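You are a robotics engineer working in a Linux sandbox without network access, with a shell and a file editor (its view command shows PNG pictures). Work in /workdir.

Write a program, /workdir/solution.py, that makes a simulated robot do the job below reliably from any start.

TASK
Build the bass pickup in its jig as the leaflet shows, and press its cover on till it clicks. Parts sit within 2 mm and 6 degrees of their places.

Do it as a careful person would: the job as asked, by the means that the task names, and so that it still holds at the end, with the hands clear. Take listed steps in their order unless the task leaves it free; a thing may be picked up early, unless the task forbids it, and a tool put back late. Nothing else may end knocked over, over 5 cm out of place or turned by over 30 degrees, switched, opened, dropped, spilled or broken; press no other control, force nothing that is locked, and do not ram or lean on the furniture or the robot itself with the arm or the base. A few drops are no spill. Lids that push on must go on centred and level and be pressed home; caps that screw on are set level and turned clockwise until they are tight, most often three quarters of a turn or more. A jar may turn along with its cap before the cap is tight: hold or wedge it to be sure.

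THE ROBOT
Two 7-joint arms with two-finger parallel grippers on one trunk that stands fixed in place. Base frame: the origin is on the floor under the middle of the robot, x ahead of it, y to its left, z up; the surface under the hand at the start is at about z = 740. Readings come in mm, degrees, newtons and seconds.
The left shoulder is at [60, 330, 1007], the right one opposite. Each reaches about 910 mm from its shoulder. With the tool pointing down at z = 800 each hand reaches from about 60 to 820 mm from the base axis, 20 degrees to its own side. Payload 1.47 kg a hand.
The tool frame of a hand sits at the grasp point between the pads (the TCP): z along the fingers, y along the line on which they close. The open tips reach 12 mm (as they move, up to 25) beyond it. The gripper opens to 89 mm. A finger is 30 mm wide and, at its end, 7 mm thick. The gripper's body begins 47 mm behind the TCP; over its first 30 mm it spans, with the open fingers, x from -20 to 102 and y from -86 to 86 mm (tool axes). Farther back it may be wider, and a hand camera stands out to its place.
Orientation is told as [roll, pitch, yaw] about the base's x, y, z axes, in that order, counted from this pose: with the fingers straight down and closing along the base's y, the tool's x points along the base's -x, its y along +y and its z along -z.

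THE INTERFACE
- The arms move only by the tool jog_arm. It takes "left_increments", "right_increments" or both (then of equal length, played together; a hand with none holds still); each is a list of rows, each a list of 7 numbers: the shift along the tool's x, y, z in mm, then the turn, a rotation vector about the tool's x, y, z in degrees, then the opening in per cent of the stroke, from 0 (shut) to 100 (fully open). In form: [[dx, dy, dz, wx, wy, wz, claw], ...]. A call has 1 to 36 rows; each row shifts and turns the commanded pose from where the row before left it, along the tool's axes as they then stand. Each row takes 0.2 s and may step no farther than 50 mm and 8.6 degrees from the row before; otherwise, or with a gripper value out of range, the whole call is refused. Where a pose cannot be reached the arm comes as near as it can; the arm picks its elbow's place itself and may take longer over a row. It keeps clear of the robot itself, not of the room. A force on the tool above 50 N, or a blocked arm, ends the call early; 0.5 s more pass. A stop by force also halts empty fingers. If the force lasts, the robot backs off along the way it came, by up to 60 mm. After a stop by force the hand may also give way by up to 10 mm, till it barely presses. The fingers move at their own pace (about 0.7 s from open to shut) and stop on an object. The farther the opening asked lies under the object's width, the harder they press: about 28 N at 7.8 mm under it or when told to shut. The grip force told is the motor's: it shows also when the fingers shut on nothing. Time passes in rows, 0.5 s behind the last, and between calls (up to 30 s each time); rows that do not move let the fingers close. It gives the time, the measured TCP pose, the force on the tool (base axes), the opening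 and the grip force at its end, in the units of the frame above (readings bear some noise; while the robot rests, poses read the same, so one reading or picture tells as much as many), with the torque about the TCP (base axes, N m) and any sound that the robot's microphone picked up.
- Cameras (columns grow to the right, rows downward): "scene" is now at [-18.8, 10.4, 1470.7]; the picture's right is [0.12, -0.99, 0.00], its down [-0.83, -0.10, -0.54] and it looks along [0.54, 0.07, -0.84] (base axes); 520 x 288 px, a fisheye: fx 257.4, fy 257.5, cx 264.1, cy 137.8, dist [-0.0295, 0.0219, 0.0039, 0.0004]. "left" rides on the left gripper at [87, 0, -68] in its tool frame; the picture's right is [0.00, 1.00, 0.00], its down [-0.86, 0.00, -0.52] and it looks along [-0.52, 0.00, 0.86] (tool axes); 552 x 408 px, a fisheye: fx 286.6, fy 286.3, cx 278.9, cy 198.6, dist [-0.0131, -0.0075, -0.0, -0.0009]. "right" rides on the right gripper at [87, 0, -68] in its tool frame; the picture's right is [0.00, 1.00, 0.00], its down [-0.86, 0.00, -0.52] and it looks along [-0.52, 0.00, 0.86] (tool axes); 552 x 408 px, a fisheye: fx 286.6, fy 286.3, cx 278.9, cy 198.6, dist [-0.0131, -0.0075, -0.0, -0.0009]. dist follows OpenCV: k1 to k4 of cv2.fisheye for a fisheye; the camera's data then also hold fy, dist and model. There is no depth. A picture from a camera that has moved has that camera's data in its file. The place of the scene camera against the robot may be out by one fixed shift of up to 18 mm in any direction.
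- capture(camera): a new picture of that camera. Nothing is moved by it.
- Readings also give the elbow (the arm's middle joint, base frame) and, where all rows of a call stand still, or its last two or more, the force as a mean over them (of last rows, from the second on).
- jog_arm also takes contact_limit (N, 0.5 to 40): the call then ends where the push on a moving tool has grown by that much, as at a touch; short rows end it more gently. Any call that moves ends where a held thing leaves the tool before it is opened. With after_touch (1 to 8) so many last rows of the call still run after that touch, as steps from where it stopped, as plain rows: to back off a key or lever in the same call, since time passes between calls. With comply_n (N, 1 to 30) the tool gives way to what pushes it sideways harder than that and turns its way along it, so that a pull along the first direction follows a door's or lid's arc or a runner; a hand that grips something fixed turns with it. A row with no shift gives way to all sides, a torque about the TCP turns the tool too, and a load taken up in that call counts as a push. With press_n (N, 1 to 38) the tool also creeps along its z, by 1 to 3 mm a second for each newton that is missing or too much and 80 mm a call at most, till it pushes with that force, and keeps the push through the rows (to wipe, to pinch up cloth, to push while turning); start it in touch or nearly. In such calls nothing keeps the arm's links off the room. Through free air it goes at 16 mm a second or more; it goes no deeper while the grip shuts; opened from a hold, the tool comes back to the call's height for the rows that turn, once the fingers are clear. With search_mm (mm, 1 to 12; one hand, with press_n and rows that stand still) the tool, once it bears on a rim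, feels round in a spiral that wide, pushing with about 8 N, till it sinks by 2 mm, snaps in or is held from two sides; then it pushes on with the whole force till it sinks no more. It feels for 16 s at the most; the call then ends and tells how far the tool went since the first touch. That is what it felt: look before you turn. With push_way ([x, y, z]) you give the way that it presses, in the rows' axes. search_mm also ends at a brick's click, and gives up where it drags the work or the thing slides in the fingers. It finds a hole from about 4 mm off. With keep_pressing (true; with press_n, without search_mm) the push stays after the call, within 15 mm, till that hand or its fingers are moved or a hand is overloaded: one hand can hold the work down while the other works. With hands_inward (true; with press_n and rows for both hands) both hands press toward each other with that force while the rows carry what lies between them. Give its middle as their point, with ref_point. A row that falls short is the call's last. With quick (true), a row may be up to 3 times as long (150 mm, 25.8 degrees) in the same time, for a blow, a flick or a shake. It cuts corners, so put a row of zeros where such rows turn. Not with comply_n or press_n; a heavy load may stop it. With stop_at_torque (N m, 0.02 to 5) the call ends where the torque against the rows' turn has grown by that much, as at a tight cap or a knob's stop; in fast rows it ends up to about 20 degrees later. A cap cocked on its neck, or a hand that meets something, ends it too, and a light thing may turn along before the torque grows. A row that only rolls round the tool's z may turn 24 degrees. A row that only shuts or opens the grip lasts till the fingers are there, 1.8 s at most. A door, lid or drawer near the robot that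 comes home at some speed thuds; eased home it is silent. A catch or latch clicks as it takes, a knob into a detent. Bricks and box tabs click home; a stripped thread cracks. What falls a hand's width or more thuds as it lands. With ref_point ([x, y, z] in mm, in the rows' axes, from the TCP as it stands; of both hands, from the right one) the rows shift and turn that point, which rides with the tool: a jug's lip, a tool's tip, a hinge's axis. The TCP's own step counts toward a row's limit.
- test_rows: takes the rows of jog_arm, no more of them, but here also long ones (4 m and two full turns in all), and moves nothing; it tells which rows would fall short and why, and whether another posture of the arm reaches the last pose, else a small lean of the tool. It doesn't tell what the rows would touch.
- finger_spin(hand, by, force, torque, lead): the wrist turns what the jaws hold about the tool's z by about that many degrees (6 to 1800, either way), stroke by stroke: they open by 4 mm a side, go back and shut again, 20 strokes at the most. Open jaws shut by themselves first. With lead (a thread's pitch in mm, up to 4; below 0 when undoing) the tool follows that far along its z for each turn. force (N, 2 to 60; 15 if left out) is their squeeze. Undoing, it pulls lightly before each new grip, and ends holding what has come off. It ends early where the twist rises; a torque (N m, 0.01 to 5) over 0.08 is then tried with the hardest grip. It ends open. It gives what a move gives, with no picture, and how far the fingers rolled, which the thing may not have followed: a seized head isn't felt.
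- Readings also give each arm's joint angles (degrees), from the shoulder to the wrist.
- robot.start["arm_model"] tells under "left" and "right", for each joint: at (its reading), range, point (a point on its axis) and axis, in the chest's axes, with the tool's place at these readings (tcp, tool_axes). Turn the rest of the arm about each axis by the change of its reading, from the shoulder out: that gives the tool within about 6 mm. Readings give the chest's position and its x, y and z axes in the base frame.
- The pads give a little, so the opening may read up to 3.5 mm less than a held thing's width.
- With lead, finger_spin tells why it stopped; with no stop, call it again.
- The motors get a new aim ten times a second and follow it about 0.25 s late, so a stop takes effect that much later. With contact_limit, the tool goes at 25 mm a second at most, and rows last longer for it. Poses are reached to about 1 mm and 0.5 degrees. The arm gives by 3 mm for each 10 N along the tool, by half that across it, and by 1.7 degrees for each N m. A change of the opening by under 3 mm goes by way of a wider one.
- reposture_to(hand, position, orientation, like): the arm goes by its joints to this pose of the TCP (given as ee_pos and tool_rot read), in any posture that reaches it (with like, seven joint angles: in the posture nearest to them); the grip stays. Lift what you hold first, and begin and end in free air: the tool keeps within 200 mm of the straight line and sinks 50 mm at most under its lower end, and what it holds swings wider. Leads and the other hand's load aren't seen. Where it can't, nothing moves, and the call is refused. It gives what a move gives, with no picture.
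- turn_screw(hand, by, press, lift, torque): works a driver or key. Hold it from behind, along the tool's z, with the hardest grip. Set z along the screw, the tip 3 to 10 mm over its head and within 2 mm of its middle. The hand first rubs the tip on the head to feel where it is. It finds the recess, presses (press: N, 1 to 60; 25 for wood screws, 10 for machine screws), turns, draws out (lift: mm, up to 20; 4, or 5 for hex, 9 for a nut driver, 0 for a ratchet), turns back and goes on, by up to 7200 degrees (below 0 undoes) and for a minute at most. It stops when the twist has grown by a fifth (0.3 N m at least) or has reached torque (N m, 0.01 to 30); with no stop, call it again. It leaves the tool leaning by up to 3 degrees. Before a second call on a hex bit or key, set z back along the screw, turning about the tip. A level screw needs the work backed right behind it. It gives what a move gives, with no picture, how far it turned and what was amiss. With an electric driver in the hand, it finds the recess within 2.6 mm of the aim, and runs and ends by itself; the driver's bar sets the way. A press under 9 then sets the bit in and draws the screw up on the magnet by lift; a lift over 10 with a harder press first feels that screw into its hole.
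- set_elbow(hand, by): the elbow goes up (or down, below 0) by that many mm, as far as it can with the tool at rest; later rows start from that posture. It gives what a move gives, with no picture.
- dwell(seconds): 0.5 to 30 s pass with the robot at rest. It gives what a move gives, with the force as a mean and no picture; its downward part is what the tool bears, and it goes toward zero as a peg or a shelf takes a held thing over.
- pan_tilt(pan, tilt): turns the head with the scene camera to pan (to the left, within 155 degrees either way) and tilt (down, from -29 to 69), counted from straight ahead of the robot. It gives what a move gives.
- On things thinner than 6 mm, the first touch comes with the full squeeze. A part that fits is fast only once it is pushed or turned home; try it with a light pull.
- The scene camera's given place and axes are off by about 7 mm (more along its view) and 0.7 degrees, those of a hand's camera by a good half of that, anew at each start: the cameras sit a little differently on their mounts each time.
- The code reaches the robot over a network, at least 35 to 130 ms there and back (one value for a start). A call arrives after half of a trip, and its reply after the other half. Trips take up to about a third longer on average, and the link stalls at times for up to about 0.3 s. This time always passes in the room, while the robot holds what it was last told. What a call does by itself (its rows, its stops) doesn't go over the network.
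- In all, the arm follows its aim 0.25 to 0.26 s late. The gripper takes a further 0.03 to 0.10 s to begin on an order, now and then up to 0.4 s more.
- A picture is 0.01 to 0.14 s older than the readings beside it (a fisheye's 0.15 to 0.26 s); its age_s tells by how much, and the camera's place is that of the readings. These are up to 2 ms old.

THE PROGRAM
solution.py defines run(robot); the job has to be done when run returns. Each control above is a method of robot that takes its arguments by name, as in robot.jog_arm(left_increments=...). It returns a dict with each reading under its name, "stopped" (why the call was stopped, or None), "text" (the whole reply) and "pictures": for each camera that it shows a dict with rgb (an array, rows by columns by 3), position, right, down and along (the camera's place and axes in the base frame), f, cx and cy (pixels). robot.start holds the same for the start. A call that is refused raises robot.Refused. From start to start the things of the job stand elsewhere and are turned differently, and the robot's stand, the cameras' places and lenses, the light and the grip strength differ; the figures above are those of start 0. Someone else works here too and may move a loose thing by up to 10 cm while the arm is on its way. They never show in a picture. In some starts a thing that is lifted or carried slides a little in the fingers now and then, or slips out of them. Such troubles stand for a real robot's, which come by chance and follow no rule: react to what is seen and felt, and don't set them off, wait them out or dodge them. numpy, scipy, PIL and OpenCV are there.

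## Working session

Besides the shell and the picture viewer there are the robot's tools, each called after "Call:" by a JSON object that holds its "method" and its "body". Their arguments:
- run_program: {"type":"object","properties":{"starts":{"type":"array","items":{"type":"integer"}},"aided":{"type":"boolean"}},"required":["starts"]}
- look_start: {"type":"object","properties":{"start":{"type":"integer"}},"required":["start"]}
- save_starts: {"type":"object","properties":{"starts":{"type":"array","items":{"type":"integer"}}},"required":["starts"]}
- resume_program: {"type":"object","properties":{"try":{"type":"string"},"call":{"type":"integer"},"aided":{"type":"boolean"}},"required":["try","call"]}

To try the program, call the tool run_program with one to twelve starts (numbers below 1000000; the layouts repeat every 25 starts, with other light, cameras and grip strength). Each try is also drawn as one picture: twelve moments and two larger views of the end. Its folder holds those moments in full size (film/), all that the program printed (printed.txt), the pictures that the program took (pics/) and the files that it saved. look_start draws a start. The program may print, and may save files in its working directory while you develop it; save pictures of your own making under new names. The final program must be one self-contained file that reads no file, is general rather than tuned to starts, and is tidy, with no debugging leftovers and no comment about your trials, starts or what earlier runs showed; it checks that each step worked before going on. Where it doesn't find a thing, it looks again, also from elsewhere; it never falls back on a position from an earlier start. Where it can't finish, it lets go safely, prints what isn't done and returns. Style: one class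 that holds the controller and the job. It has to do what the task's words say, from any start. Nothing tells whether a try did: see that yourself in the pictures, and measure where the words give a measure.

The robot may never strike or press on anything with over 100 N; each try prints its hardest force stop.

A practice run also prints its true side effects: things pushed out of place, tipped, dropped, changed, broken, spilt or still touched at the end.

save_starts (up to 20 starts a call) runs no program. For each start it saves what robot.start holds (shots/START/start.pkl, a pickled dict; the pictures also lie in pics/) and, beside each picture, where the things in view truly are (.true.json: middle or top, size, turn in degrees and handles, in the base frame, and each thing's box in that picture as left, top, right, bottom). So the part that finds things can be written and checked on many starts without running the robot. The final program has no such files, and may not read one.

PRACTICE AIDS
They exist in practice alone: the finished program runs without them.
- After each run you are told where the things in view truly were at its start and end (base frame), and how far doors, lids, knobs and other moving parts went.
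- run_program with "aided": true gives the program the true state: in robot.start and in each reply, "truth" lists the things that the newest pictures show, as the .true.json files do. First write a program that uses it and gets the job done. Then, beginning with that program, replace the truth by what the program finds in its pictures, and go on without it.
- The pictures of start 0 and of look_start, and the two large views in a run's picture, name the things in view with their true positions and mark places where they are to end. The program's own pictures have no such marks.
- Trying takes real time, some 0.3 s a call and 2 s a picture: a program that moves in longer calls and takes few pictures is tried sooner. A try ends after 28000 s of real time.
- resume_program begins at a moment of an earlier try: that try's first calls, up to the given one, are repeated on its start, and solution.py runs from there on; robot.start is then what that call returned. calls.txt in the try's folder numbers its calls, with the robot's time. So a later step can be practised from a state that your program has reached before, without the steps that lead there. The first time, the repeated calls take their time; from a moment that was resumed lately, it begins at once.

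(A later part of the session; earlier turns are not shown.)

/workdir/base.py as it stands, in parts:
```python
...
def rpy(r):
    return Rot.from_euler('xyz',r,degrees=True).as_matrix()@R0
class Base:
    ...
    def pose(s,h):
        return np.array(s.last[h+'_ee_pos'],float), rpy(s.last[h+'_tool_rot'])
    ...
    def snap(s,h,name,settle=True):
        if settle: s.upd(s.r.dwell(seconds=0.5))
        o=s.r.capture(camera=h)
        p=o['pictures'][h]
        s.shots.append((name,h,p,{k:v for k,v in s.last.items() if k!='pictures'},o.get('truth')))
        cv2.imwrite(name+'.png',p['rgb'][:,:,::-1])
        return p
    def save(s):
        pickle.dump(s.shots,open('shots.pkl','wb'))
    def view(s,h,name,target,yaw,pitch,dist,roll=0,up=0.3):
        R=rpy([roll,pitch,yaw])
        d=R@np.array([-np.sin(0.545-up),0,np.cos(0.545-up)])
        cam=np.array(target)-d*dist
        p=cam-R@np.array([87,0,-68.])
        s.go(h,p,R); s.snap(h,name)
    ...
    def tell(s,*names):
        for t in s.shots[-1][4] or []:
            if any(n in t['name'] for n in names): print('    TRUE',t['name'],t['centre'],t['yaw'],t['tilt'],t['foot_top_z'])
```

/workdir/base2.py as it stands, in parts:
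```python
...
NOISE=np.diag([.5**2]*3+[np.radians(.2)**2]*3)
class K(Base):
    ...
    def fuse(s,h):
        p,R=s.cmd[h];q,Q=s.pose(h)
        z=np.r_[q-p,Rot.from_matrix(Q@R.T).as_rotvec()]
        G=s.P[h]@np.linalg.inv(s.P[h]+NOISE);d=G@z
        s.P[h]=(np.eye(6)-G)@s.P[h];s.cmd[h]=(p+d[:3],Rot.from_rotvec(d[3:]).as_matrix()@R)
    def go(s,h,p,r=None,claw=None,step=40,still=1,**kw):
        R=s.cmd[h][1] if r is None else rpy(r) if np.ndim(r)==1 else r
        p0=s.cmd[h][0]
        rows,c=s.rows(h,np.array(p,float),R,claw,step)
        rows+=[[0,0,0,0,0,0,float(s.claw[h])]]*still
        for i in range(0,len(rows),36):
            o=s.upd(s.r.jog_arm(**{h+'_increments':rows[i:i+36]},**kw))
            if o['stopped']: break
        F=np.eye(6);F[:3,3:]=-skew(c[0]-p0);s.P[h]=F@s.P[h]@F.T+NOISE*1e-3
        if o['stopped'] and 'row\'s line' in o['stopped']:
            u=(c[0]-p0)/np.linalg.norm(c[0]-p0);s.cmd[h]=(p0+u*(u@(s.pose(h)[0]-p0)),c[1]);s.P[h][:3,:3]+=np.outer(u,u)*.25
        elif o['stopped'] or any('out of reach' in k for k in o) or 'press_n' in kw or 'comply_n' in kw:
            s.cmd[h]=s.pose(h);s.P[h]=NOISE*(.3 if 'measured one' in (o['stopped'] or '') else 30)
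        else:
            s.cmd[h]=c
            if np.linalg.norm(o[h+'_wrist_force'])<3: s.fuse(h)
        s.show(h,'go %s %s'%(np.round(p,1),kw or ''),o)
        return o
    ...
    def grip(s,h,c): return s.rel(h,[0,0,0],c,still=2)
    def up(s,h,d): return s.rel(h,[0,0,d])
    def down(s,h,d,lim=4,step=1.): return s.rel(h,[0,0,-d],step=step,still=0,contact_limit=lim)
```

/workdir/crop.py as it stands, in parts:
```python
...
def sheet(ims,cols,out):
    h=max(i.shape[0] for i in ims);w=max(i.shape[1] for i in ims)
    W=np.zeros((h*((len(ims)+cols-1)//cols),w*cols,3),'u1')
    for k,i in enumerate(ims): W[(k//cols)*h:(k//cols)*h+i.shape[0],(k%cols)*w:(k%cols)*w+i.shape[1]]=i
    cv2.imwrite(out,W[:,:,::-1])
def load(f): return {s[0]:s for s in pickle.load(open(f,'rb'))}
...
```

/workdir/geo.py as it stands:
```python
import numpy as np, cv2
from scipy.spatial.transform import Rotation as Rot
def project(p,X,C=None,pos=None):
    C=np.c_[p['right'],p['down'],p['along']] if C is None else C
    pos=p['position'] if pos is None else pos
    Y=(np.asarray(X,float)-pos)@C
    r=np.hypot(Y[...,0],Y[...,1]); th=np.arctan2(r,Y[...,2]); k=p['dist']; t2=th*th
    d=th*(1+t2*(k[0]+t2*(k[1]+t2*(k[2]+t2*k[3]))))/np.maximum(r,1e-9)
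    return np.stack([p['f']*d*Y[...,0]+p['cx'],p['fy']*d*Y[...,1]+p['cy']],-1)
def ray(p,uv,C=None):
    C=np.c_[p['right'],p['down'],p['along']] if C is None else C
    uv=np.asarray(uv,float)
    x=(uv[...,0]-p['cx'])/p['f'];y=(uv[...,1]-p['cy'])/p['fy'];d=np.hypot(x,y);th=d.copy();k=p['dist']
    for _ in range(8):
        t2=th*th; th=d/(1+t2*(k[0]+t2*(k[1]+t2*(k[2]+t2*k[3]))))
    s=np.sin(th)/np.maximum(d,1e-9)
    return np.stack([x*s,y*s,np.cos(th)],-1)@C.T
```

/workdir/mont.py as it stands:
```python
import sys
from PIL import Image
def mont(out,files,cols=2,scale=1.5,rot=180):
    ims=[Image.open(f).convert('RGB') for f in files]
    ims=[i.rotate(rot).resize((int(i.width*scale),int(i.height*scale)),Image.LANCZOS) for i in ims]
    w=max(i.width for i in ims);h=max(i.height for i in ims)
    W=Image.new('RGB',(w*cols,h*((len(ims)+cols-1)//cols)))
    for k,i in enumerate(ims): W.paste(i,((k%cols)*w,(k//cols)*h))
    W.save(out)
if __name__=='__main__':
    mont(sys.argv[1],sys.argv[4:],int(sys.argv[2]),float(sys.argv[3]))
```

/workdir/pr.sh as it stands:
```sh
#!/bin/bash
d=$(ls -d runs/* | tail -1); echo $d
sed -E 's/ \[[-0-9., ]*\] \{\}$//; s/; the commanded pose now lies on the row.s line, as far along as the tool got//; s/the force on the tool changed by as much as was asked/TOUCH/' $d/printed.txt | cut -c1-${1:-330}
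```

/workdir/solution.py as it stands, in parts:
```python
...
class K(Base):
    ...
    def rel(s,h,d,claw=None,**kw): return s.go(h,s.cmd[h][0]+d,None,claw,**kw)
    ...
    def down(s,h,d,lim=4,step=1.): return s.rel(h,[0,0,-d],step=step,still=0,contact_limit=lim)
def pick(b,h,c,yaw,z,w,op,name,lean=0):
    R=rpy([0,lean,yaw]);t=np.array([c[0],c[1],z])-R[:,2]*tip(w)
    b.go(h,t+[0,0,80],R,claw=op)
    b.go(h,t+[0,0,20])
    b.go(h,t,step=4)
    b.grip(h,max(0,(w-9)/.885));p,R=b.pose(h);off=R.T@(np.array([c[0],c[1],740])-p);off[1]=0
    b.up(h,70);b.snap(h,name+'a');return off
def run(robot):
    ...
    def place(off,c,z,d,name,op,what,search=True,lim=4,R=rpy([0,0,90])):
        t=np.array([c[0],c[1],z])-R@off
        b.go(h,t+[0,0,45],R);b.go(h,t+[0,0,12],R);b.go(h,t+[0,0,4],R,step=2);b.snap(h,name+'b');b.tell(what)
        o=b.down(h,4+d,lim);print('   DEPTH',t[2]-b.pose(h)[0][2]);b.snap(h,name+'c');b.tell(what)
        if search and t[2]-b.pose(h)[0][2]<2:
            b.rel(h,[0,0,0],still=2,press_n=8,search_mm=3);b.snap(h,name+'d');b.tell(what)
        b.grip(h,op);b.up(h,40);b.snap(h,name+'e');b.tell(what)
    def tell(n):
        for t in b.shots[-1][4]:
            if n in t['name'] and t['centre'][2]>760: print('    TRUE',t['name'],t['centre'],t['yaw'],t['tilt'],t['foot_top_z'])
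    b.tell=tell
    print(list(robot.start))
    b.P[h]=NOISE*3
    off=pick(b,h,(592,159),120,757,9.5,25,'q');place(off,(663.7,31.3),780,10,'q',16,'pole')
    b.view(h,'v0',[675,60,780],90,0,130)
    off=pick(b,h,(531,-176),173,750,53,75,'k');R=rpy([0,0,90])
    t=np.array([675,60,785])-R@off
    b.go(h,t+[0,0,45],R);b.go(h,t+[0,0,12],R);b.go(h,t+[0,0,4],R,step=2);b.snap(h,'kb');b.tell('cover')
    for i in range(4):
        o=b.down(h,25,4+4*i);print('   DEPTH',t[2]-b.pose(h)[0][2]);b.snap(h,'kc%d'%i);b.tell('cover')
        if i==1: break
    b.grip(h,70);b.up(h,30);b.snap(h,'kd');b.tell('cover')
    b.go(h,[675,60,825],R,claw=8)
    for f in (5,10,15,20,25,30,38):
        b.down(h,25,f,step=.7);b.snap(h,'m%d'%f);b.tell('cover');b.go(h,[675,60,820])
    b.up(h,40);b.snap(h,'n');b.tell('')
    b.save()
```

```bash
cd /workdir && python - <<'E'
s=open('base2.py').read()
s=s.replace("s.P[h][:3,:3]+=np.outer(u,u)*.25","s.P[h]+=NOISE*2;s.fuse(h)")
open('base2.py','w').write(s)
t=open('runs/011_start0/solution.py').read()
t=t[t.index('def pick'):t.index("    b.save()")]
t=t.replace("E=[(0,0),(.7,0),(0,.7),(0,0),(1.3,0),(0,1.3),(-2,0),(0,-2)]","E=[(0,0)]*8").replace("b.snap(h,name+'a');","").replace("b.snap(h,name+'c');b.tell(what)","pass")
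t+='''
    b.view(h,'v0',[675,60,780],90,0,130)
    print('COVER')
    off=pick(b,h,(531,-176),173,750,53,75,'k');R=rpy([0,0,90])
    t=np.array([675,60,785])-R@off
    b.go(h,t+[0,0,45],R);b.go(h,t+[0,0,12],R);b.go(h,t+[0,0,4],R,step=2);b.snap(h,'kb');b.tell('cover')
    for i in range(2):
        o=b.down(h,25,4+2*i);print('   DEPTH',t[2]-b.pose(h)[0][2]);b.snap(h,'kc%d'%i);b.tell('cover')
    b.grip(h,70);b.up(h,30);b.snap(h,'kd');b.tell('cover')
    b.go(h,[675,60,820],R,claw=8)
    for f in (5,10,15,20,25,30,38):
        b.down(h,25,f,step=1.);b.snap(h,'m%d'%f);b.tell('cover');b.go(h,[675,60,817])
    b.up(h,40);b.snap(h,'n');b.tell('')
    b.save()
'''
open('solution.py','w').write(open('base.py').read()+s+t)
E
```

```text
(no output)
```

Call:
{"method": "run_program", "body": {"starts": [0], "aided": true}}

```text
start 0: the program ran to its end; ended at 358 s after 247 calls; force stops 0; side effects: none; picture: runs/013_start0/film.png
truly, at the start (base frame, mm): pickup baseplate middle [588.0, 239.0, 750.0], turned -102.0 degrees; ferrite bar middle [541.0, 103.0, 757.0], turned -96.0 degrees; wound coil middle [603.0, 36.0, 746.0], turned -95.0 degrees; wound coil middle [699.0, 322.0, 746.0], turned 147.0 degrees; pole piece middle [491.0, 215.0, 752.0], turned 129.0 degrees; pole piece middle [683.0, 192.0, 752.0], turned 156.0 degrees; pole piece middle [575.0, -75.0, 752.0], turned 37.0 degrees; pole piece middle [759.0, 116.0, 752.0], turned -86.0 degrees; pole piece middle [503.0, -90.0, 752.0], turned 81.0 degrees; pole piece middle [670.0, 261.0, 752.0], turned 5.0 degrees; pole piece middle [558.0, -3.0, 752.0], turned 38.0 degrees; pole piece middle [592.0, 159.0, 752.0], turned 64.0 degrees; pickup cover middle [531.0, -176.0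, 750.0], turned 173.0 degrees; magnet rest middle [541.0, 103.0, 747.0], turned -96.0 degrees; pole holder middle [685.0, -130.0, 747.0], turned -90.0 degrees
truly, at the end (base frame, mm): pole piece middle [687.0, 88.0, 773.0], turned 100.0 degrees; pole piece middle [687.0, 69.0, 773.0], turned 121.0 degrees; pole piece middle [687.0, 50.0, 773.0], turned 14.0 degrees; pole piece middle [687.0, 31.0, 773.0], turned -171.0 degrees; pole piece middle [664.0, 88.0, 773.0], turned 60.0 degrees; pole piece middle [664.0, 69.0, 773.0], turned -33.0 degrees; pole piece middle [664.0, 50.0, 773.0], turned 14.0 degrees; pole piece middle [664.0, 31.0, 773.0], turned 34.0 degrees; pickup cover middle [675.0, 60.0, 774.0], turned 90.0 degrees; magnet rest middle [541.0, 104.0, 747.0], turned -96.0 degrees; pole holder middle [685.0, -130.0, 747.0], turned -90.0 degrees; leaflet middle [923.0, 93.0, 873.0], turned -84.0 degrees
7]  [675.1, 60.4, 816.5] [0.2, 0.3, 89.7] e [ 0.04  0.21 -0.29] F [0.5, 0.3, -0.1] op 6.5 0.1  324.8 
go [675.1  60.2 791.8] {'contact_limit': 20} [675.3, 59.9, 810.0] [-0.3, 0.2, 89.8] e [ 0.06 -0.08  0.  ] F [1.5, -0.1, 1.9] op 6.5 0.0 stopped in row 23 (left hand): TOUCH 329.9 
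    TRUE pickup cover [675.0, 60.0, 774.0] 90.0 0 [764.0, 784.0]
go [675  60 817]  [673.7, 59.8, 815.6] [0.2, 0.2, 89.8] e [-0.78 -0.12 -0.82] F [0.1, -0.8, 0.1] op 6.5 0.0  332.0 
go [674.5  59.9 791.4] {'contact_limit': 25} [675.4, 59.7, 809.7] [-0.1, 0.3, 90.0] e [ 0.27 -0.06  0.  ] F [-0.3, 0.8, 2.1] op 6.5 0.0 stopped in row 25 (left hand): TOUCH 337.9 
    TRUE pickup cover [676.0, 60.0, 774.0] 89.0 0 [764.0, 784.0]
go [675  60 817]  [673.5, 60.0, 815.7] [0.0, 0.3, 90.0] e [-0.89 -0.   -0.76] F [0.3, -0.4, -0.3] op 6.5 0.0  340.1 
go [674.4  60.  791.5] {'contact_limit': 30} [676.4, 59.6, 809.9] [-0.5, 0.3, 90.1] e [ 1.98 -0.38 18.44] F [-6.3, 4.3, 23.4] op 7.4 1.8  345.7 
    TRUE pickup cover [676.0, 60.0, 774.0] 90.0 0 [764.0, 784.0]
go [675  60 817]  [673.5, 60.0, 816.4] [0.0, 0.3, 90.0] e [-1.05 -0.   -0.4 ] F [-0.3, 0.3, -0.8] op 6.2 0.1  347.8 
go [674.6  60.  791.8] {'contact_limit': 38} [676.8, 59.7, 809.5] [-0.3, 0.0, 90.1] e [ 2.23 -0.28 17.7 ] F [-8.9, 3.9, 24.3] op 7.7 2.9  353.4 
    TRUE pickup cover [676.0, 59.0, 774.0] 90.0 0 [764.0, 784.0]
go [675  60 817]  [675.2, 59.6, 817.8] [-0.1, 0.3, 90.0] e [ 0.19 -0.31  0.62] F [0.3, 0.0, 0.3] op 6.4 0.0  355.6 
go [675.   59.9 857.2]  [673.8, 60.3, 857.3] [-0.1, 0.4, 89.9] e [-0.94  0.3   0.1 ] F [-1.1, -0.1, 0.6] op 6.4 0.1  356.7 
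    TRUE pickup baseplate [675.0, 60.0, 769.0] -90.0 0 [759.0, 780.0]
    TRUE ferrite bar [676.0, 60.0, 764.0] -90.0 0 [761.0, 767.0]
    TRUE wound coil [664.0, 60.0, 773.0] -90.0 0 [767.0, 780.0]
    TRUE wound coil [687.0, 60.0, 773.0] 90.0 0 [767.0, 780.0]
    TRUE pole piece [687.0, 88.0, 773.0] 100.0 0 [761.0, 785.0]
    TRUE pole piece [687.0, 69.0, 773.0] 121.0 0 [761.0, 785.0]
    TRUE pole piece [687.0, 50.0, 773.0] 14.0 0 [761.0, 785.0]
    TRUE pole piece [687.0, 31.0, 773.0] -171.0 0 [761.0, 785.0]
    TRUE pole piece [664.0, 88.0, 773.0] 60.0 0 [761.0, 785.0]
    TRUE pole piece [664.0, 69.0, 773.0] -33.0 0 [761.0, 785.0]
    TRUE pole piece [664.0, 50.0, 773.0] 14.0 0 [761.0, 785.0]
    TRUE pole piece [664.0, 31.0, 773.0] 34.0 0 [761.0, 785.0]
    TRUE pickup cover [675.0, 60.0, 774.0] 90.0 0 [764.0, 784.0]
    TRUE leaflet [923.0, 93.0, 873.0] -84.0 0 [740.0, 1005.0]
```

```bash
cd /workdir && ./pr.sh 260 | sed -n '/POLES/,/COVER/p' | grep -v "773.0\] .* 0 \[761.0, 785.0\]" | grep -E "TRUE|DEPTH|^pole|press|stopped|reach" ;./pr.sh 260 | sed -n '/COVER/,$p' | head -42;  python mont.py v/m.png 3 1 runs/013_start0/{v0,kb,kc0,kd,m38,n}.png
```

```text
pole 0 (0, 0)
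    TRUE pole piece [686.0, 89.0, 796.0] 99.0 1 [783.0, 808.0]
   DEPTH 9.699999999999932
pole 1 (0, 0)
    TRUE pole piece [687.0, 68.0, 796.0] 127.0 0 [784.0, 808.0]
   DEPTH 10.497844119440401
pole 2 (0, 0)
    TRUE pole piece [687.0, 50.0, 796.0] 7.0 1 [784.0, 808.0]
   DEPTH 9.899613200572503
pole 3 (0, 0)
    TRUE pole piece [686.0, 32.0, 796.0] -166.0 0 [784.0, 808.0]
   DEPTH 9.100734679331936
pole 4 (0, 0)
    TRUE pole piece [663.0, 88.0, 797.0] 51.0 0 [785.0, 809.0]
   DEPTH 9.599999609192764
pole 5 (0, 0)
    TRUE pole piece [663.0, 69.0, 796.0] -25.0 1 [784.0, 808.0]
   DEPTH 9.49926776706377
pole 6 (0, 0)
    TRUE pole piece [663.0, 50.0, 796.0] 8.0 2 [784.0, 808.0]
   DEPTH 9.900889881850958
pole 7 (0, 0)
    TRUE pole piece [663.0, 32.0, 796.0] 33.0 3 [784.0, 809.0]
go [663.6  31.7 811.6] {'contact_limit': 4} [663.8, 31.2, 820.9] [0.2, -0.1, 89.9] e [ 0.08 -0.16  0.  ] F [-0.2, -0.3, 0.5] op 9.6 27.7 stopped in row 9 (left hand): TOUCH 259.1 
   DEPTH 0.7011588930411108
go [663.7  31.4 820.9] {'press_n': 8, 'search_mm': 3} [661.2, 32.5, 804.9] [-1.6, 0.0, 90.6] e [0. 0. 0.] F [1.1, -1.4, 0.6] op 9.1 28.0 stopped in row 3 (left hand): it sank and bears again, or is held from two sides; the commanded pose is now the measured on
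    TRUE pole piece [662.0, 33.0, 776.0] 34.0 3 [763.0, 788.0]
COVER
go [ 531.  -176.   852.4]  [531.3, -175.4, 852.7] [0.3, -0.1, 172.9] e [0.27 0.46 0.08] F [-0.3, 0.0, -0.1] op 66.7 0.1  278.1 
go [ 531.  -176.   792.4]  [531.8, -175.1, 791.1] [0.3, -0.2, 172.9] e [ 0.65  0.81 -1.03] F [-0.7, -0.1, -0.7] op 66.7 0.2  279.3 
go [ 531.  -176.   772.4]  [530.3, -176.7, 772.5] [0.3, -0.2, 172.9] e [-0.59 -0.63 -0.02] F [-0.2, 0.6, -0.2] op 66.7 0.1  281.0 
go [ 530.9 -176.1  772.5]  [530.5, -176.3, 772.6] [-0.1, -0.2, 172.9] e [-0.32 -0.22  0.08] F [-0.5, -0.1, 0.3] op 53.1 24.6  282.6 
go [ 530.8 -176.1  842.5]  [529.3, -176.9, 842.2] [-0.1, -0.3, 172.9] e [-1.33 -0.73 -0.26] F [-0.6, -0.3, 0.4] op 53.1 24.8  283.8 
go [675.   60.6 862.6]  [674.3, 59.9, 864.4] [0.3, -0.1, 90.1] e [-0.58 -0.6   1.53] F [0.5, -0.4, 0.1] op 53.1 24.6  287.0 
go [675.   60.6 829.6]  [674.2, 59.9, 830.9] [0.1, 0.1, 90.2] e [-0.68 -0.61  1.19] F [-0.7, 0.0, 0.6] op 53.1 25.0  288.1 
go [675.   60.6 821.6]  [675.0, 61.3, 820.9] [0.2, 0.1, 90.2] e [ 0.04  0.63 -0.63] F [0.6, -0.2, -0.7] op 53.1 24.9  289.9 
    TRUE pickup cover [675.0, 60.0, 799.0] 90.0 1 [788.0, 809.0]
go [675.   60.7 796.5] {'contact_limit': 4} [674.7, 61.0, 797.4] [0.2, 0.1, 90.2] e [-0.21  0.3   0.8 ] F [0.2, 0.1, -0.3] op 53.1 24.5  296.6 
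   DEPTH 20.198776678325316
    TRUE pickup cover [675.0, 60.0, 775.0] 90.0 1 [764.0, 785.0]
go [674.9  60.7 771.6] {'contact_limit': 6} [675.4, 60.1, 796.6] [0.1, -0.2, 90.3] e [ 0.16 -0.2  -0.  ] F [-1.5, 0.6, 1.1] op 53.1 24.4 stopped in row 5 (left hand): TOUCH 299.5 
   DEPTH 20.99877667832527
    TRUE pickup cover [675.0, 59.0, 774.0] 91.0 0 [764.0, 784.0]
go [675.2  60.3 796.6]  [675.5, 60.1, 796.5] [0.1, -0.2, 89.8] e [ 0.15 -0.12 -0.06] F [0.1, 0.4, -0.9] op 62.3 0.0  302.0 
go [675.3  60.2 826.6]  [675.1, 58.9, 827.2] [0.0, -0.2, 89.8] e [-0.2  -0.94  0.46] F [0.0, -0.2, 0.5] op 62.3 0.0  303.1 
    TRUE pickup cover [675.0, 59.0, 774.0] 90.0 0 [764.0, 784.0]
go [675  60 820]  [675.1, 59.7, 819.5] [-0.1, 0.2, 89.7] e [ 0.09 -0.21 -0.42] F [-0.8, 0.3, -0.5] op 6.5 0.0  305.8 
go [675.   59.9 794.9] {'contact_limit': 5} [675.0, 60.6, 809.7] [0.0, 0.1, 89.7] e [-0.01  0.22 -0.  ] F [-0.2, 0.6, -0.1] op 6.5 0.1 stopped in row 15 (left hand): TOUCH 309.5 
    TRUE pickup cover [675.0, 60.0, 774.0] 90.0 0 [764.0, 784.0]
go [675  60 817]  [674.5, 60.6, 816.9] [0.0, 0.2, 89.7] e [-0.3   0.35 -0.06] F [-0.5, 0.4, 0.0] op 6.5 0.1  311.8 
go [674.8  60.2 792. ] {'contact_limit': 10} [674.7, 60.7, 810.0] [-0.3, 0.2, 89.7] e [-0.03  0.13  0.  ] F [0.2, -0.5, 1.6] op 6.5 0.2 stopped in row 16 (left hand): TOUCH 315.6 
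    TRUE pickup cover [675.0, 60.0, 774.0] 90.0 0 [764.0, 784.0]
go [675  60 817]  [674.2, 59.8, 817.6] [0.1, 0.3, 89.7] e [-0.48 -0.11  0.35] F [0.1, -0.4, 0.7] op 6.5 0.1  317.9 
go [674.7  59.9 792.3] {'contact_limit': 15} [676.0, 59.9, 809.7] [0.2, 0.3, 89.8] e [ 0.39 -0.    0.  ] F [-0.5, 0.8, 0.6] op 6.5 0.1 stopped in row 21 (left hand): TOUCH 322.6 
    TRUE pickup cover [675.0, 60.0, 774.0] 90.0 0 [764.0, 784.0]
go [675  60 817]  [675.1, 60.4, 816.5] [0.2, 0.3, 89.7] e [ 0.04  0.21 -0.29] F [0.5, 0.3, -0.1] op 6.5 0.1  324.8 
go [675.1  60.2 791.8] {'contact_limit': 20} [675.3, 59.9, 810.0] [-0.3, 0.2, 89.8] e [ 0.06 -0.08  0.  ] F [1.5, -0.1, 1.9] op 6.5 0.0 stopped in row 23 (left hand): TOUCH 329.9 
    TRUE pickup cover [675.0, 60.0, 774.0] 90.0 0 [764.0, 784.0]
go [675  60 817]  [673.7, 59.8, 815.6] [0.2, 0.2, 89.8] e [-0.78 -0.12 -0.82] F [0.1, -0.8, 0.1] op 6.5 0.0  332.0 
go [674.5  59.9 791.4] {'contact_limit': 25} [675.4, 59.7, 809.7] [-0.1, 0.3, 90.0] e [ 0.27 -0.06  0.  ] F [-0.3, 0.8, 2.1] op 6.5 0.0 stopped in row 25 (left hand): TOUCH 337.9 
    TRUE pickup cover [676.0, 60.0, 774.0] 89.0 0 [764.0, 784.0]
go [675  60 817]  [673.5, 60.0, 815.7] [0.0, 0.3, 90.0] e [-0.89 -0.   -0.76] F [0.3, -0.4, -0.3] op 6.5 0.0  340.1 
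go [674.4  60.  791.5] {'contact_limit': 30} [676.4, 59.6, 809.9] [-0.5, 0.3, 90.1] e [ 1.98 -0.38 18.44] F [-6.3, 4.3, 23.4] op 7.4 1.8  345.7 
    TRUE pickup cover [676.0, 60.0, 774.0] 90.0 0 [764.0, 784.0]
go [675  60 817]  [673.5, 60.0, 816.4] [0.0, 0.3, 90.0] e [-1.05 -0.   -0.4 ] F [-0.3, 0.3, -0.8] op 6.2 0.1  347.8 
go [674.6  60.  791.8] {'contact_limit': 38} [676.8, 59.7, 809.5] [-0.3, 0.0, 90.1] e [ 2.23 -0.28 17.7 ] F [-8.9, 3.9, 24.3] op 7.7 2.9  353.4 
    TRUE pickup cover [676.0, 59.0, 774.0] 90.0 0 [764.0, 784.0]
go [675  60 817]  [675.2, 59.6, 817.8] [-0.1, 0.3, 90.0] e [ 0.19 -0.31  0.62] F [0.3, 0.0, 0.3] op 6.4 0.0  355.6 
go [675.   59.9 857.2]  [673.8, 60.3, 857.3] [-0.1, 0.4, 89.9] e [-0.94  0.3   0.1 ] F [-1.1, -0.1, 0.6] op 6.4 0.1  356.7 
```

View /workdir/v/m.png

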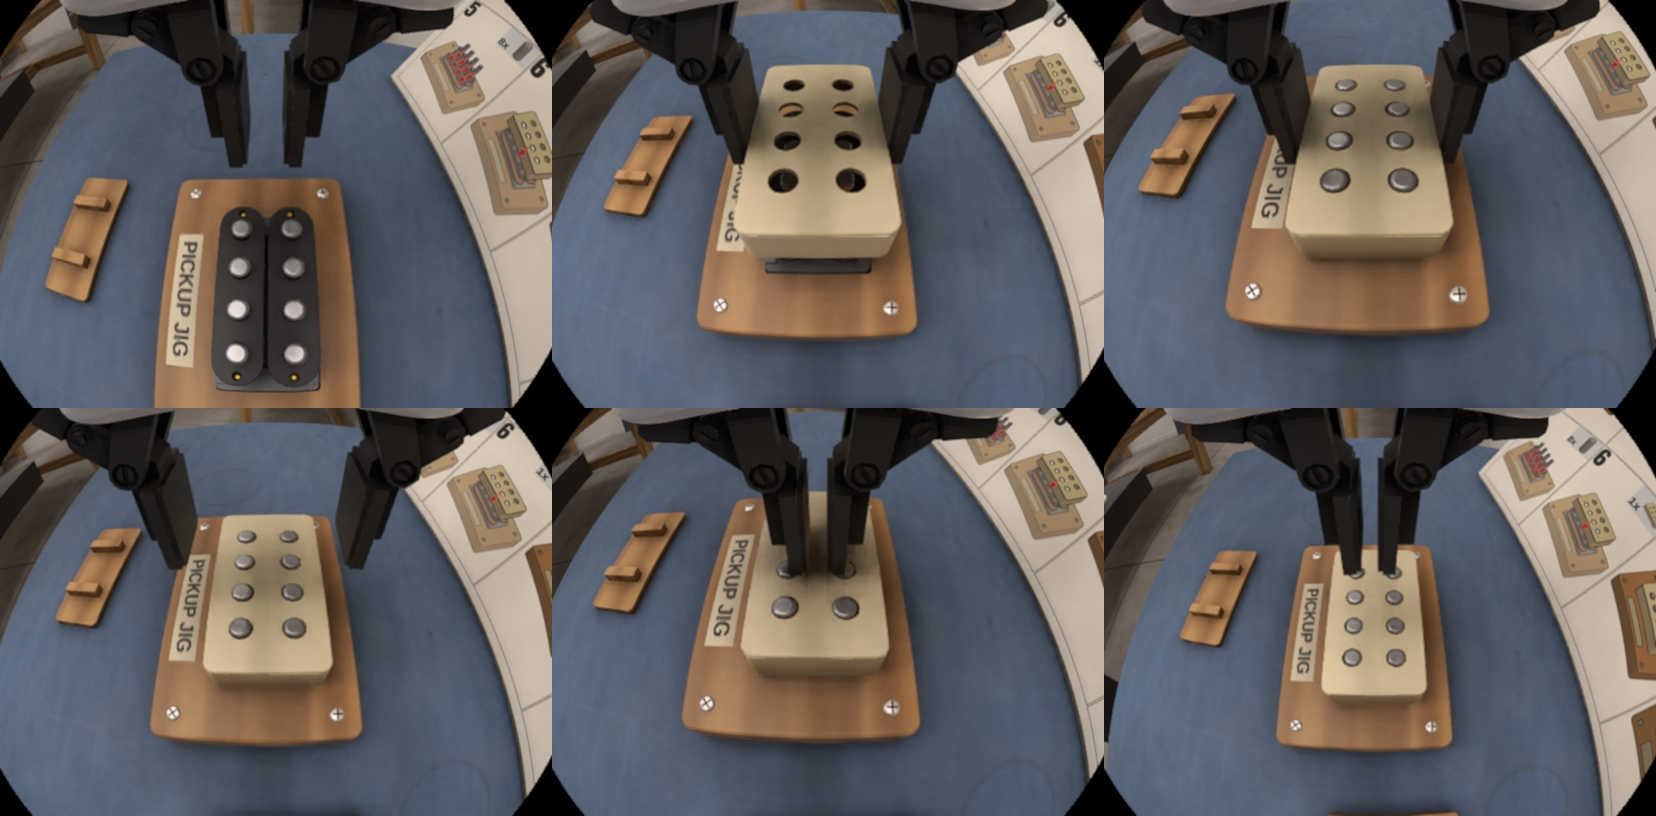

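```bash
cd /workdir && python - <<'E'
t=open('runs/013_start0/solution.py').read()
i=t.index("    b.go(h,[675,60,820],R,claw=8)")
t=t[:i]+'''
    b.go(h,[675,60,820],R,claw=41)
    for f in (5,9,13,17,22,28,36):
        b.down(h,25,3,step=1.);o=b.rel(h,[0,0,0],still=10,press_n=f);print([l for l in o['text'].split('\\n') if not l.startswith(('left_','right_','chest','head','time'))]);b.snap(h,'m%d'%f);b.tell('cover');b.up(h,14);b.go(h,[675,60,816],R)
    b.up(h,40);b.snap(h,'n');b.tell('')
    b.save()
'''
t=t.replace("for i in range(2):","for i in range(1):")
open('solution.py','w').write(t)
E
```

```text
(no output)
```

Call:
{"method": "run_program", "body": {"starts": [0], "aided": true}}

```text
start 0: the program ran to its end; ended at 364 s after 258 calls; force stops 0; side effects: none; picture: runs/014_start0/film.png
truly, at the start (base frame, mm): pickup baseplate middle [588.0, 239.0, 750.0], turned -102.0 degrees; ferrite bar middle [541.0, 103.0, 757.0], turned -96.0 degrees; wound coil middle [603.0, 36.0, 746.0], turned -95.0 degrees; wound coil middle [699.0, 322.0, 746.0], turned 147.0 degrees; pole piece middle [491.0, 215.0, 752.0], turned 129.0 degrees; pole piece middle [683.0, 192.0, 752.0], turned 156.0 degrees; pole piece middle [575.0, -75.0, 752.0], turned 37.0 degrees; pole piece middle [759.0, 116.0, 752.0], turned -86.0 degrees; pole piece middle [503.0, -90.0, 752.0], turned 81.0 degrees; pole piece middle [670.0, 261.0, 752.0], turned 5.0 degrees; pole piece middle [558.0, -3.0, 752.0], turned 38.0 degrees; pole piece middle [592.0, 159.0, 752.0], turned 64.0 degrees; pickup cover middle [531.0, -176.0, 750.0], turned 173.0 degrees; magnet rest middle [541.0, 103.0, 747.0], turned -96.0 degrees; pole holder middle [685.0,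 -130.0, 747.0], turned -90.0 degrees
truly, at the end (base frame, mm): pole piece middle [687.0, 88.0, 773.0], turned 103.0 degrees; pole piece middle [687.0, 69.0, 773.0], turned 121.0 degrees; pole piece middle [687.0, 50.0, 773.0], turned 15.0 degrees; pole piece middle [687.0, 31.0, 773.0], turned -171.0 degrees; pole piece middle [664.0, 88.0, 773.0], turned 59.0 degrees; pole piece middle [664.0, 69.0, 773.0], turned -34.0 degrees; pole piece middle [664.0, 50.0, 773.0], turned 11.0 degrees; pole piece middle [664.0, 31.0, 773.0], turned 34.0 degrees; pickup cover middle [675.0, 60.0, 773.0], turned 90.0 degrees; magnet rest middle [541.0, 104.0, 747.0], turned -96.0 degrees; pole holder middle [685.0, -130.0, 747.0], turned -90.0 degrees; leaflet middle [923.0, 93.0, 873.0], turned -84.0 degrees
0.0] e [0.1  0.15 0.  ] F [-0.3, -0.3, 0.1] op 36.0 0.5 stopped in row 13 (left hand): TOUCH 346.4 
go [675.3  60.2 807. ] {'press_n': 28} [677.3, 60.0, 805.9] [0.0, 0.0, 90.1] e [0. 0. 0.] F [-10.3, 6.5, 27.9] op 38.3 6.7  349.1 
["left joints allow a turn about the tool's z of: [130.0, -260.0]"]
    TRUE pickup cover [675.0, 60.0, 772.0] 90.0 0 [763.0, 782.0]
go [677.3  60.  819.9]  [676.8, 60.6, 807.0] [0.0, -0.1, 90.0] e [0. 0. 0.] F [-0.7, 0.4, 0.6] op 36.1 0.4 stopped in row 2 (left hand): the held thing left the tool; the commanded pose is now the measured one 351.4 
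go [675  60 816]  [674.9, 59.2, 815.1] [-0.1, 0.0, 90.0] e [-0.07 -0.6  -0.69] F [0.2, -0.5, 0.4] op 35.7 0.1  352.4 
go [675.   59.8 790.8] {'contact_limit': 3} [675.6, 59.8, 807.2] [0.0, -0.1, 90.0] e [ 0.19 -0.    0.  ] F [-0.1, 0.6, 1.2] op 35.7 0.0 stopped in row 13 (left hand): TOUCH 355.5 
go [675.4  59.8 807.2] {'press_n': 36} [678.4, 59.3, 806.0] [0.0, 0.1, 90.0] e [0. 0. 0.] F [-11.6, 7.9, 35.4] op 39.3 8.4  358.3 
["left joints allow a turn about the tool's z of: [130.0, -260.0]"]
    TRUE pickup cover [675.0, 60.0, 773.0] 90.0 0 [763.0, 783.0]
go [678.4  59.3 820. ]  [678.1, 59.4, 806.9] [0.0, 0.0, 90.0] e [0. 0. 0.] F [-0.9, 1.1, 1.8] op 35.9 0.6 stopped in row 2 (left hand): the held thing left the tool; the commanded pose is now the measured one 360.5 
go [675  60 816]  [675.6, 61.3, 815.9] [-0.1, 0.0, 90.0] e [ 0.46  1.   -0.08] F [-0.4, 0.0, -0.5] op 35.6 0.0  361.5 
go [675.1  60.3 856. ]  [676.4, 60.9, 854.8] [-0.2, 0.1, 90.0] e [ 1.04  0.46 -0.95] F [-0.1, 0.2, 0.1] op 35.6 0.0  362.6 
    TRUE pickup baseplate [675.0, 60.0, 769.0] -90.0 0 [759.0, 780.0]
    TRUE ferrite bar [676.0, 60.0, 764.0] -90.0 0 [761.0, 767.0]
    TRUE wound coil [664.0, 59.0, 773.0] -90.0 0 [767.0, 780.0]
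    TRUE wound coil [687.0, 60.0, 773.0] 90.0 0 [767.0, 780.0]
    TRUE pole piece [687.0, 88.0, 773.0] 103.0 0 [761.0, 785.0]
    TRUE pole piece [687.0, 69.0, 773.0] 121.0 0 [761.0, 785.0]
    TRUE pole piece [687.0, 50.0, 773.0] 15.0 0 [761.0, 785.0]
    TRUE pole piece [687.0, 31.0, 773.0] -171.0 0 [761.0, 785.0]
    TRUE pole piece [664.0, 88.0, 773.0] 59.0 0 [761.0, 785.0]
    TRUE pole piece [664.0, 69.0, 773.0] -34.0 0 [761.0, 785.0]
    TRUE pole piece [664.0, 50.0, 773.0] 11.0 0 [761.0, 785.0]
    TRUE pole piece [664.0, 31.0, 773.0] 34.0 0 [761.0, 785.0]
    TRUE pickup cover [675.0, 60.0, 773.0] 90.0 0 [763.0, 783.0]
    TRUE leaflet [923.0, 93.0, 873.0] -84.0 0 [740.0, 1005.0]
```

```bash
cd /workdir && ./pr.sh 300 | sed -n '/COVER/,$p' | grep -E "TRUE pickup c|press|limit|^\[" | head -42
```

```text
    TRUE pickup cover [675.0, 60.0, 799.0] 90.0 0 [789.0, 809.0]
go [675.   59.6 796.3] {'contact_limit': 4} [674.5, 59.3, 796.7] [-0.2, 0.0, 89.9] e [-0.48 -0.34  0.38] F [0.2, 0.1, 0.0] op 53.5 24.3  291.6 
    TRUE pickup cover [675.0, 59.0, 774.0] 90.0 0 [764.0, 784.0]
    TRUE pickup cover [675.0, 59.0, 774.0] 90.0 0 [764.0, 784.0]
go [675.   60.  795.1] {'contact_limit': 3} [675.5, 59.8, 808.2] [-0.1, 0.0, 89.9] e [ 0.15 -0.06  0.  ] F [0.3, 0.1, 1.1] op 36.8 0.1 stopped in row 16 (left hand): TOUCH 301.2 
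go [675.3  59.9 808.2] {'press_n': 5} [675.2, 60.2, 806.9] [-0.2, 0.0, 90.0] e [0. 0. 0.] F [-0.4, 1.2, 4.9] op 36.8 0.7  303.9 {'heard': 'snap'}
["left joints allow a turn about the tool's z of: [130.0, -260.0]", 'heard: snap']
    TRUE pickup cover [675.0, 60.0, 773.0] 90.0 0 [763.0, 783.0]
go [675.4  59.6 790.9] {'contact_limit': 3} [675.6, 59.0, 807.0] [0.3, 0.1, 89.9] e [ 0.07 -0.18  0.  ] F [0.6, -0.2, 0.0] op 36.6 0.0 stopped in row 12 (left hand): TOUCH 310.0 
go [675.5  59.2 807. ] {'press_n': 9} [676.6, 59.0, 806.5] [0.0, 0.3, 90.0] e [0. 0. 0.] F [-2.4, 0.4, 7.5] op 36.9 1.0  312.8 
["left joints allow a turn about the tool's z of: [130.0, -260.0]"]
    TRUE pickup cover [675.0, 60.0, 773.0] 90.0 0 [763.0, 782.0]
go [674.9  60.2 791. ] {'contact_limit': 3} [676.2, 60.2, 807.1] [-0.2, 0.1, 89.9] e [ 0.37 -0.01  0.  ] F [1.5, 0.7, 1.0] op 36.2 0.1 stopped in row 13 (left hand): TOUCH 319.0 
go [675.8  60.2 807.1] {'press_n': 13} [677.0, 60.1, 806.6] [-0.2, 0.0, 89.9] e [0. 0. 0.] F [-3.9, 3.0, 13.5] op 37.5 3.0  321.8 
["left joints allow a turn about the tool's z of: [130.0, -260.0]"]
    TRUE pickup cover [675.0, 60.0, 773.0] 90.0 0 [763.0, 782.0]
go [675.   59.9 791.2] {'contact_limit': 3} [675.2, 59.7, 807.1] [0.3, 0.1, 89.9] e [ 0.07 -0.06 -0.  ] F [-0.5, 0.6, 1.3] op 36.4 0.0 stopped in row 13 (left hand): TOUCH 328.1 
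go [675.1  59.8 807.1] {'press_n': 17} [677.1, 59.4, 806.1] [0.3, 0.2, 90.0] e [0. 0. 0.] F [-5.9, 3.9, 17.7] op 38.1 3.3  330.9 
["left joints allow a turn about the tool's z of: [130.0, -260.0]"]
    TRUE pickup cover [675.0, 60.0, 773.0] 90.0 0 [763.0, 782.0]
go [675.1  60.  790.8] {'contact_limit': 3} [675.0, 60.3, 807.1] [0.3, 0.1, 89.9] e [-0.04  0.1  -0.  ] F [0.0, 0.0, -0.4] op 36.5 0.0 stopped in row 13 (left hand): TOUCH 337.2 
go [675.   60.2 807.1] {'press_n': 22} [676.5, 59.2, 806.2] [0.3, 0.1, 90.1] e [0. 0. 0.] F [-8.1, 4.9, 23.5] op 38.1 5.6  340.0 
["left joints allow a turn about the tool's z of: [130.0, -260.0]"]
    TRUE pickup cover [675.0, 60.0, 773.0] 90.0 0 [763.0, 782.0]
go [675.1  59.9 791. ] {'contact_limit': 3} [675.4, 60.4, 807.0] [-0.1, 0.0, 90.0] e [0.1  0.15 0.  ] F [-0.3, -0.3, 0.1] op 36.0 0.5 stopped in row 13 (left hand): TOUCH 346.4 
go [675.3  60.2 807. ] {'press_n': 28} [677.3, 60.0, 805.9] [0.0, 0.0, 90.1] e [0. 0. 0.] F [-10.3, 6.5, 27.9] op 38.3 6.7  349.1 
["left joints allow a turn about the tool's z of: [130.0, -260.0]"]
    TRUE pickup cover [675.0, 60.0, 772.0] 90.0 0 [763.0, 782.0]
go [675.   59.8 790.8] {'contact_limit': 3} [675.6, 59.8, 807.2] [0.0, -0.1, 90.0] e [ 0.19 -0.    0.  ] F [-0.1, 0.6, 1.2] op 35.7 0.0 stopped in row 13 (left hand): TOUCH 355.5 
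go [675.4  59.8 807.2] {'press_n': 36} [678.4, 59.3, 806.0] [0.0, 0.1, 90.0] e [0. 0. 0.] F [-11.6, 7.9, 35.4] op 39.3 8.4  358.3 
["left joints allow a turn about the tool's z of: [130.0, -260.0]"]
    TRUE pickup cover [675.0, 60.0, 773.0] 90.0 0 [763.0, 783.0]
    TRUE pickup cover [675.0, 60.0, 773.0] 90.0 0 [763.0, 783.0]
```

```bash
cd /workdir && cat > t.py <<'E'
from crop import *
S=load('runs/011_start0/shots.pkl')
ims=[]
for n in ['q%da'%i for i in range(8)]+['q%db'%i for i in range(8)]:
    im=S[n][2]['rgb'][::-1,::-1][110:200,225:305]
    ims.append(cv2.resize((255*(im/255.)**.6).astype('u1'),None,fx=3,fy=3,interpolation=cv2.INTER_CUBIC))
sheet(ims,8,'v/m.png')
E
python t.py; ls v runs/002_start0 runs/003_start0 | tr '\n' ' '; sed -n '/^def run/,$p' runs/002_start0/solution.py
```

```text
runs/002_start0: a0.png b0.png b1.png b2.png b3.png c0.png c1.png c2.png c3.png calls.txt film film.png pics printed.txt shots.pkl solution.py  runs/003_start0: b0.png b1.png b2.png c0.png c1.png c2.png c3.png c4.png c5.png c6.png c7.png c8.png calls.txt d0.png d1.png d2.png d3.png d4.png film film.png pics printed.txt shots.pkl solution.py  v: m.png m2.png m3.png m4.png r0.png scenes.png def run(robot):
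    b=Base(robot)
    print(robot.start.get('truth'))
    b.go('left',[380,380,1090],[0,0,0])
    o=b.go('right',[600,60,1000],[0,-30,0])
    print(o['text']); print(o.keys())
    b.snap('right','a0')
    for i,(y,z) in enumerate([(170,940),(90,940),(0,940),(-50,940)]):
        b.go('right',[720,y,z],[0,-45,0])
        b.snap('right','b%d'%i)
    for i,(y,z) in enumerate([(-50,860),(0,860),(90,860),(170,860)]):
        b.go('right',[700,y,z],[0,-35,0])
        b.snap('right','c%d'%i)
    o=robot.capture(camera='right'); print(o['text'],o.keys())
    b.save()
```

View /workdir/v/m.png

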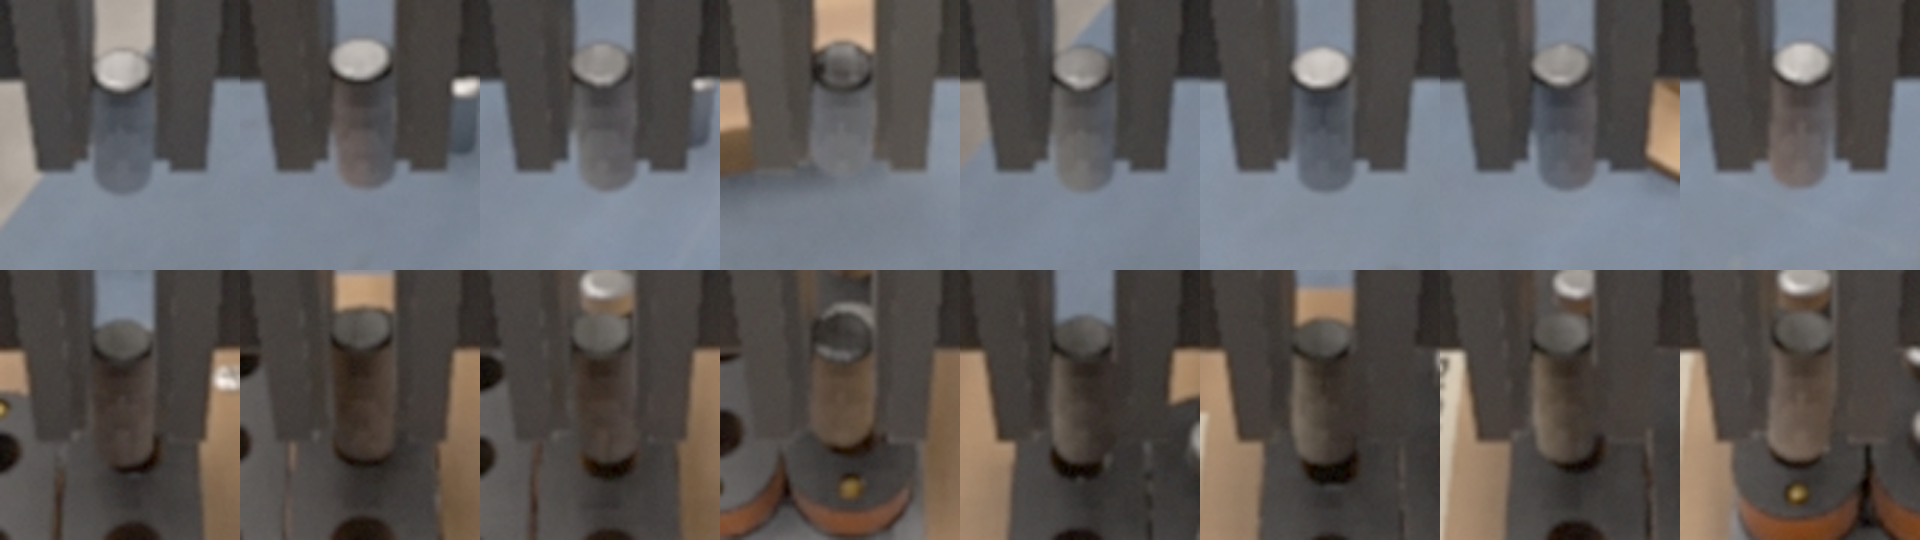

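```bash
cd /workdir && python mont.py v/m.png 2 1.7 runs/002_start0/{b1,b3,c1,c3}.png
```

```text
(no output)
```

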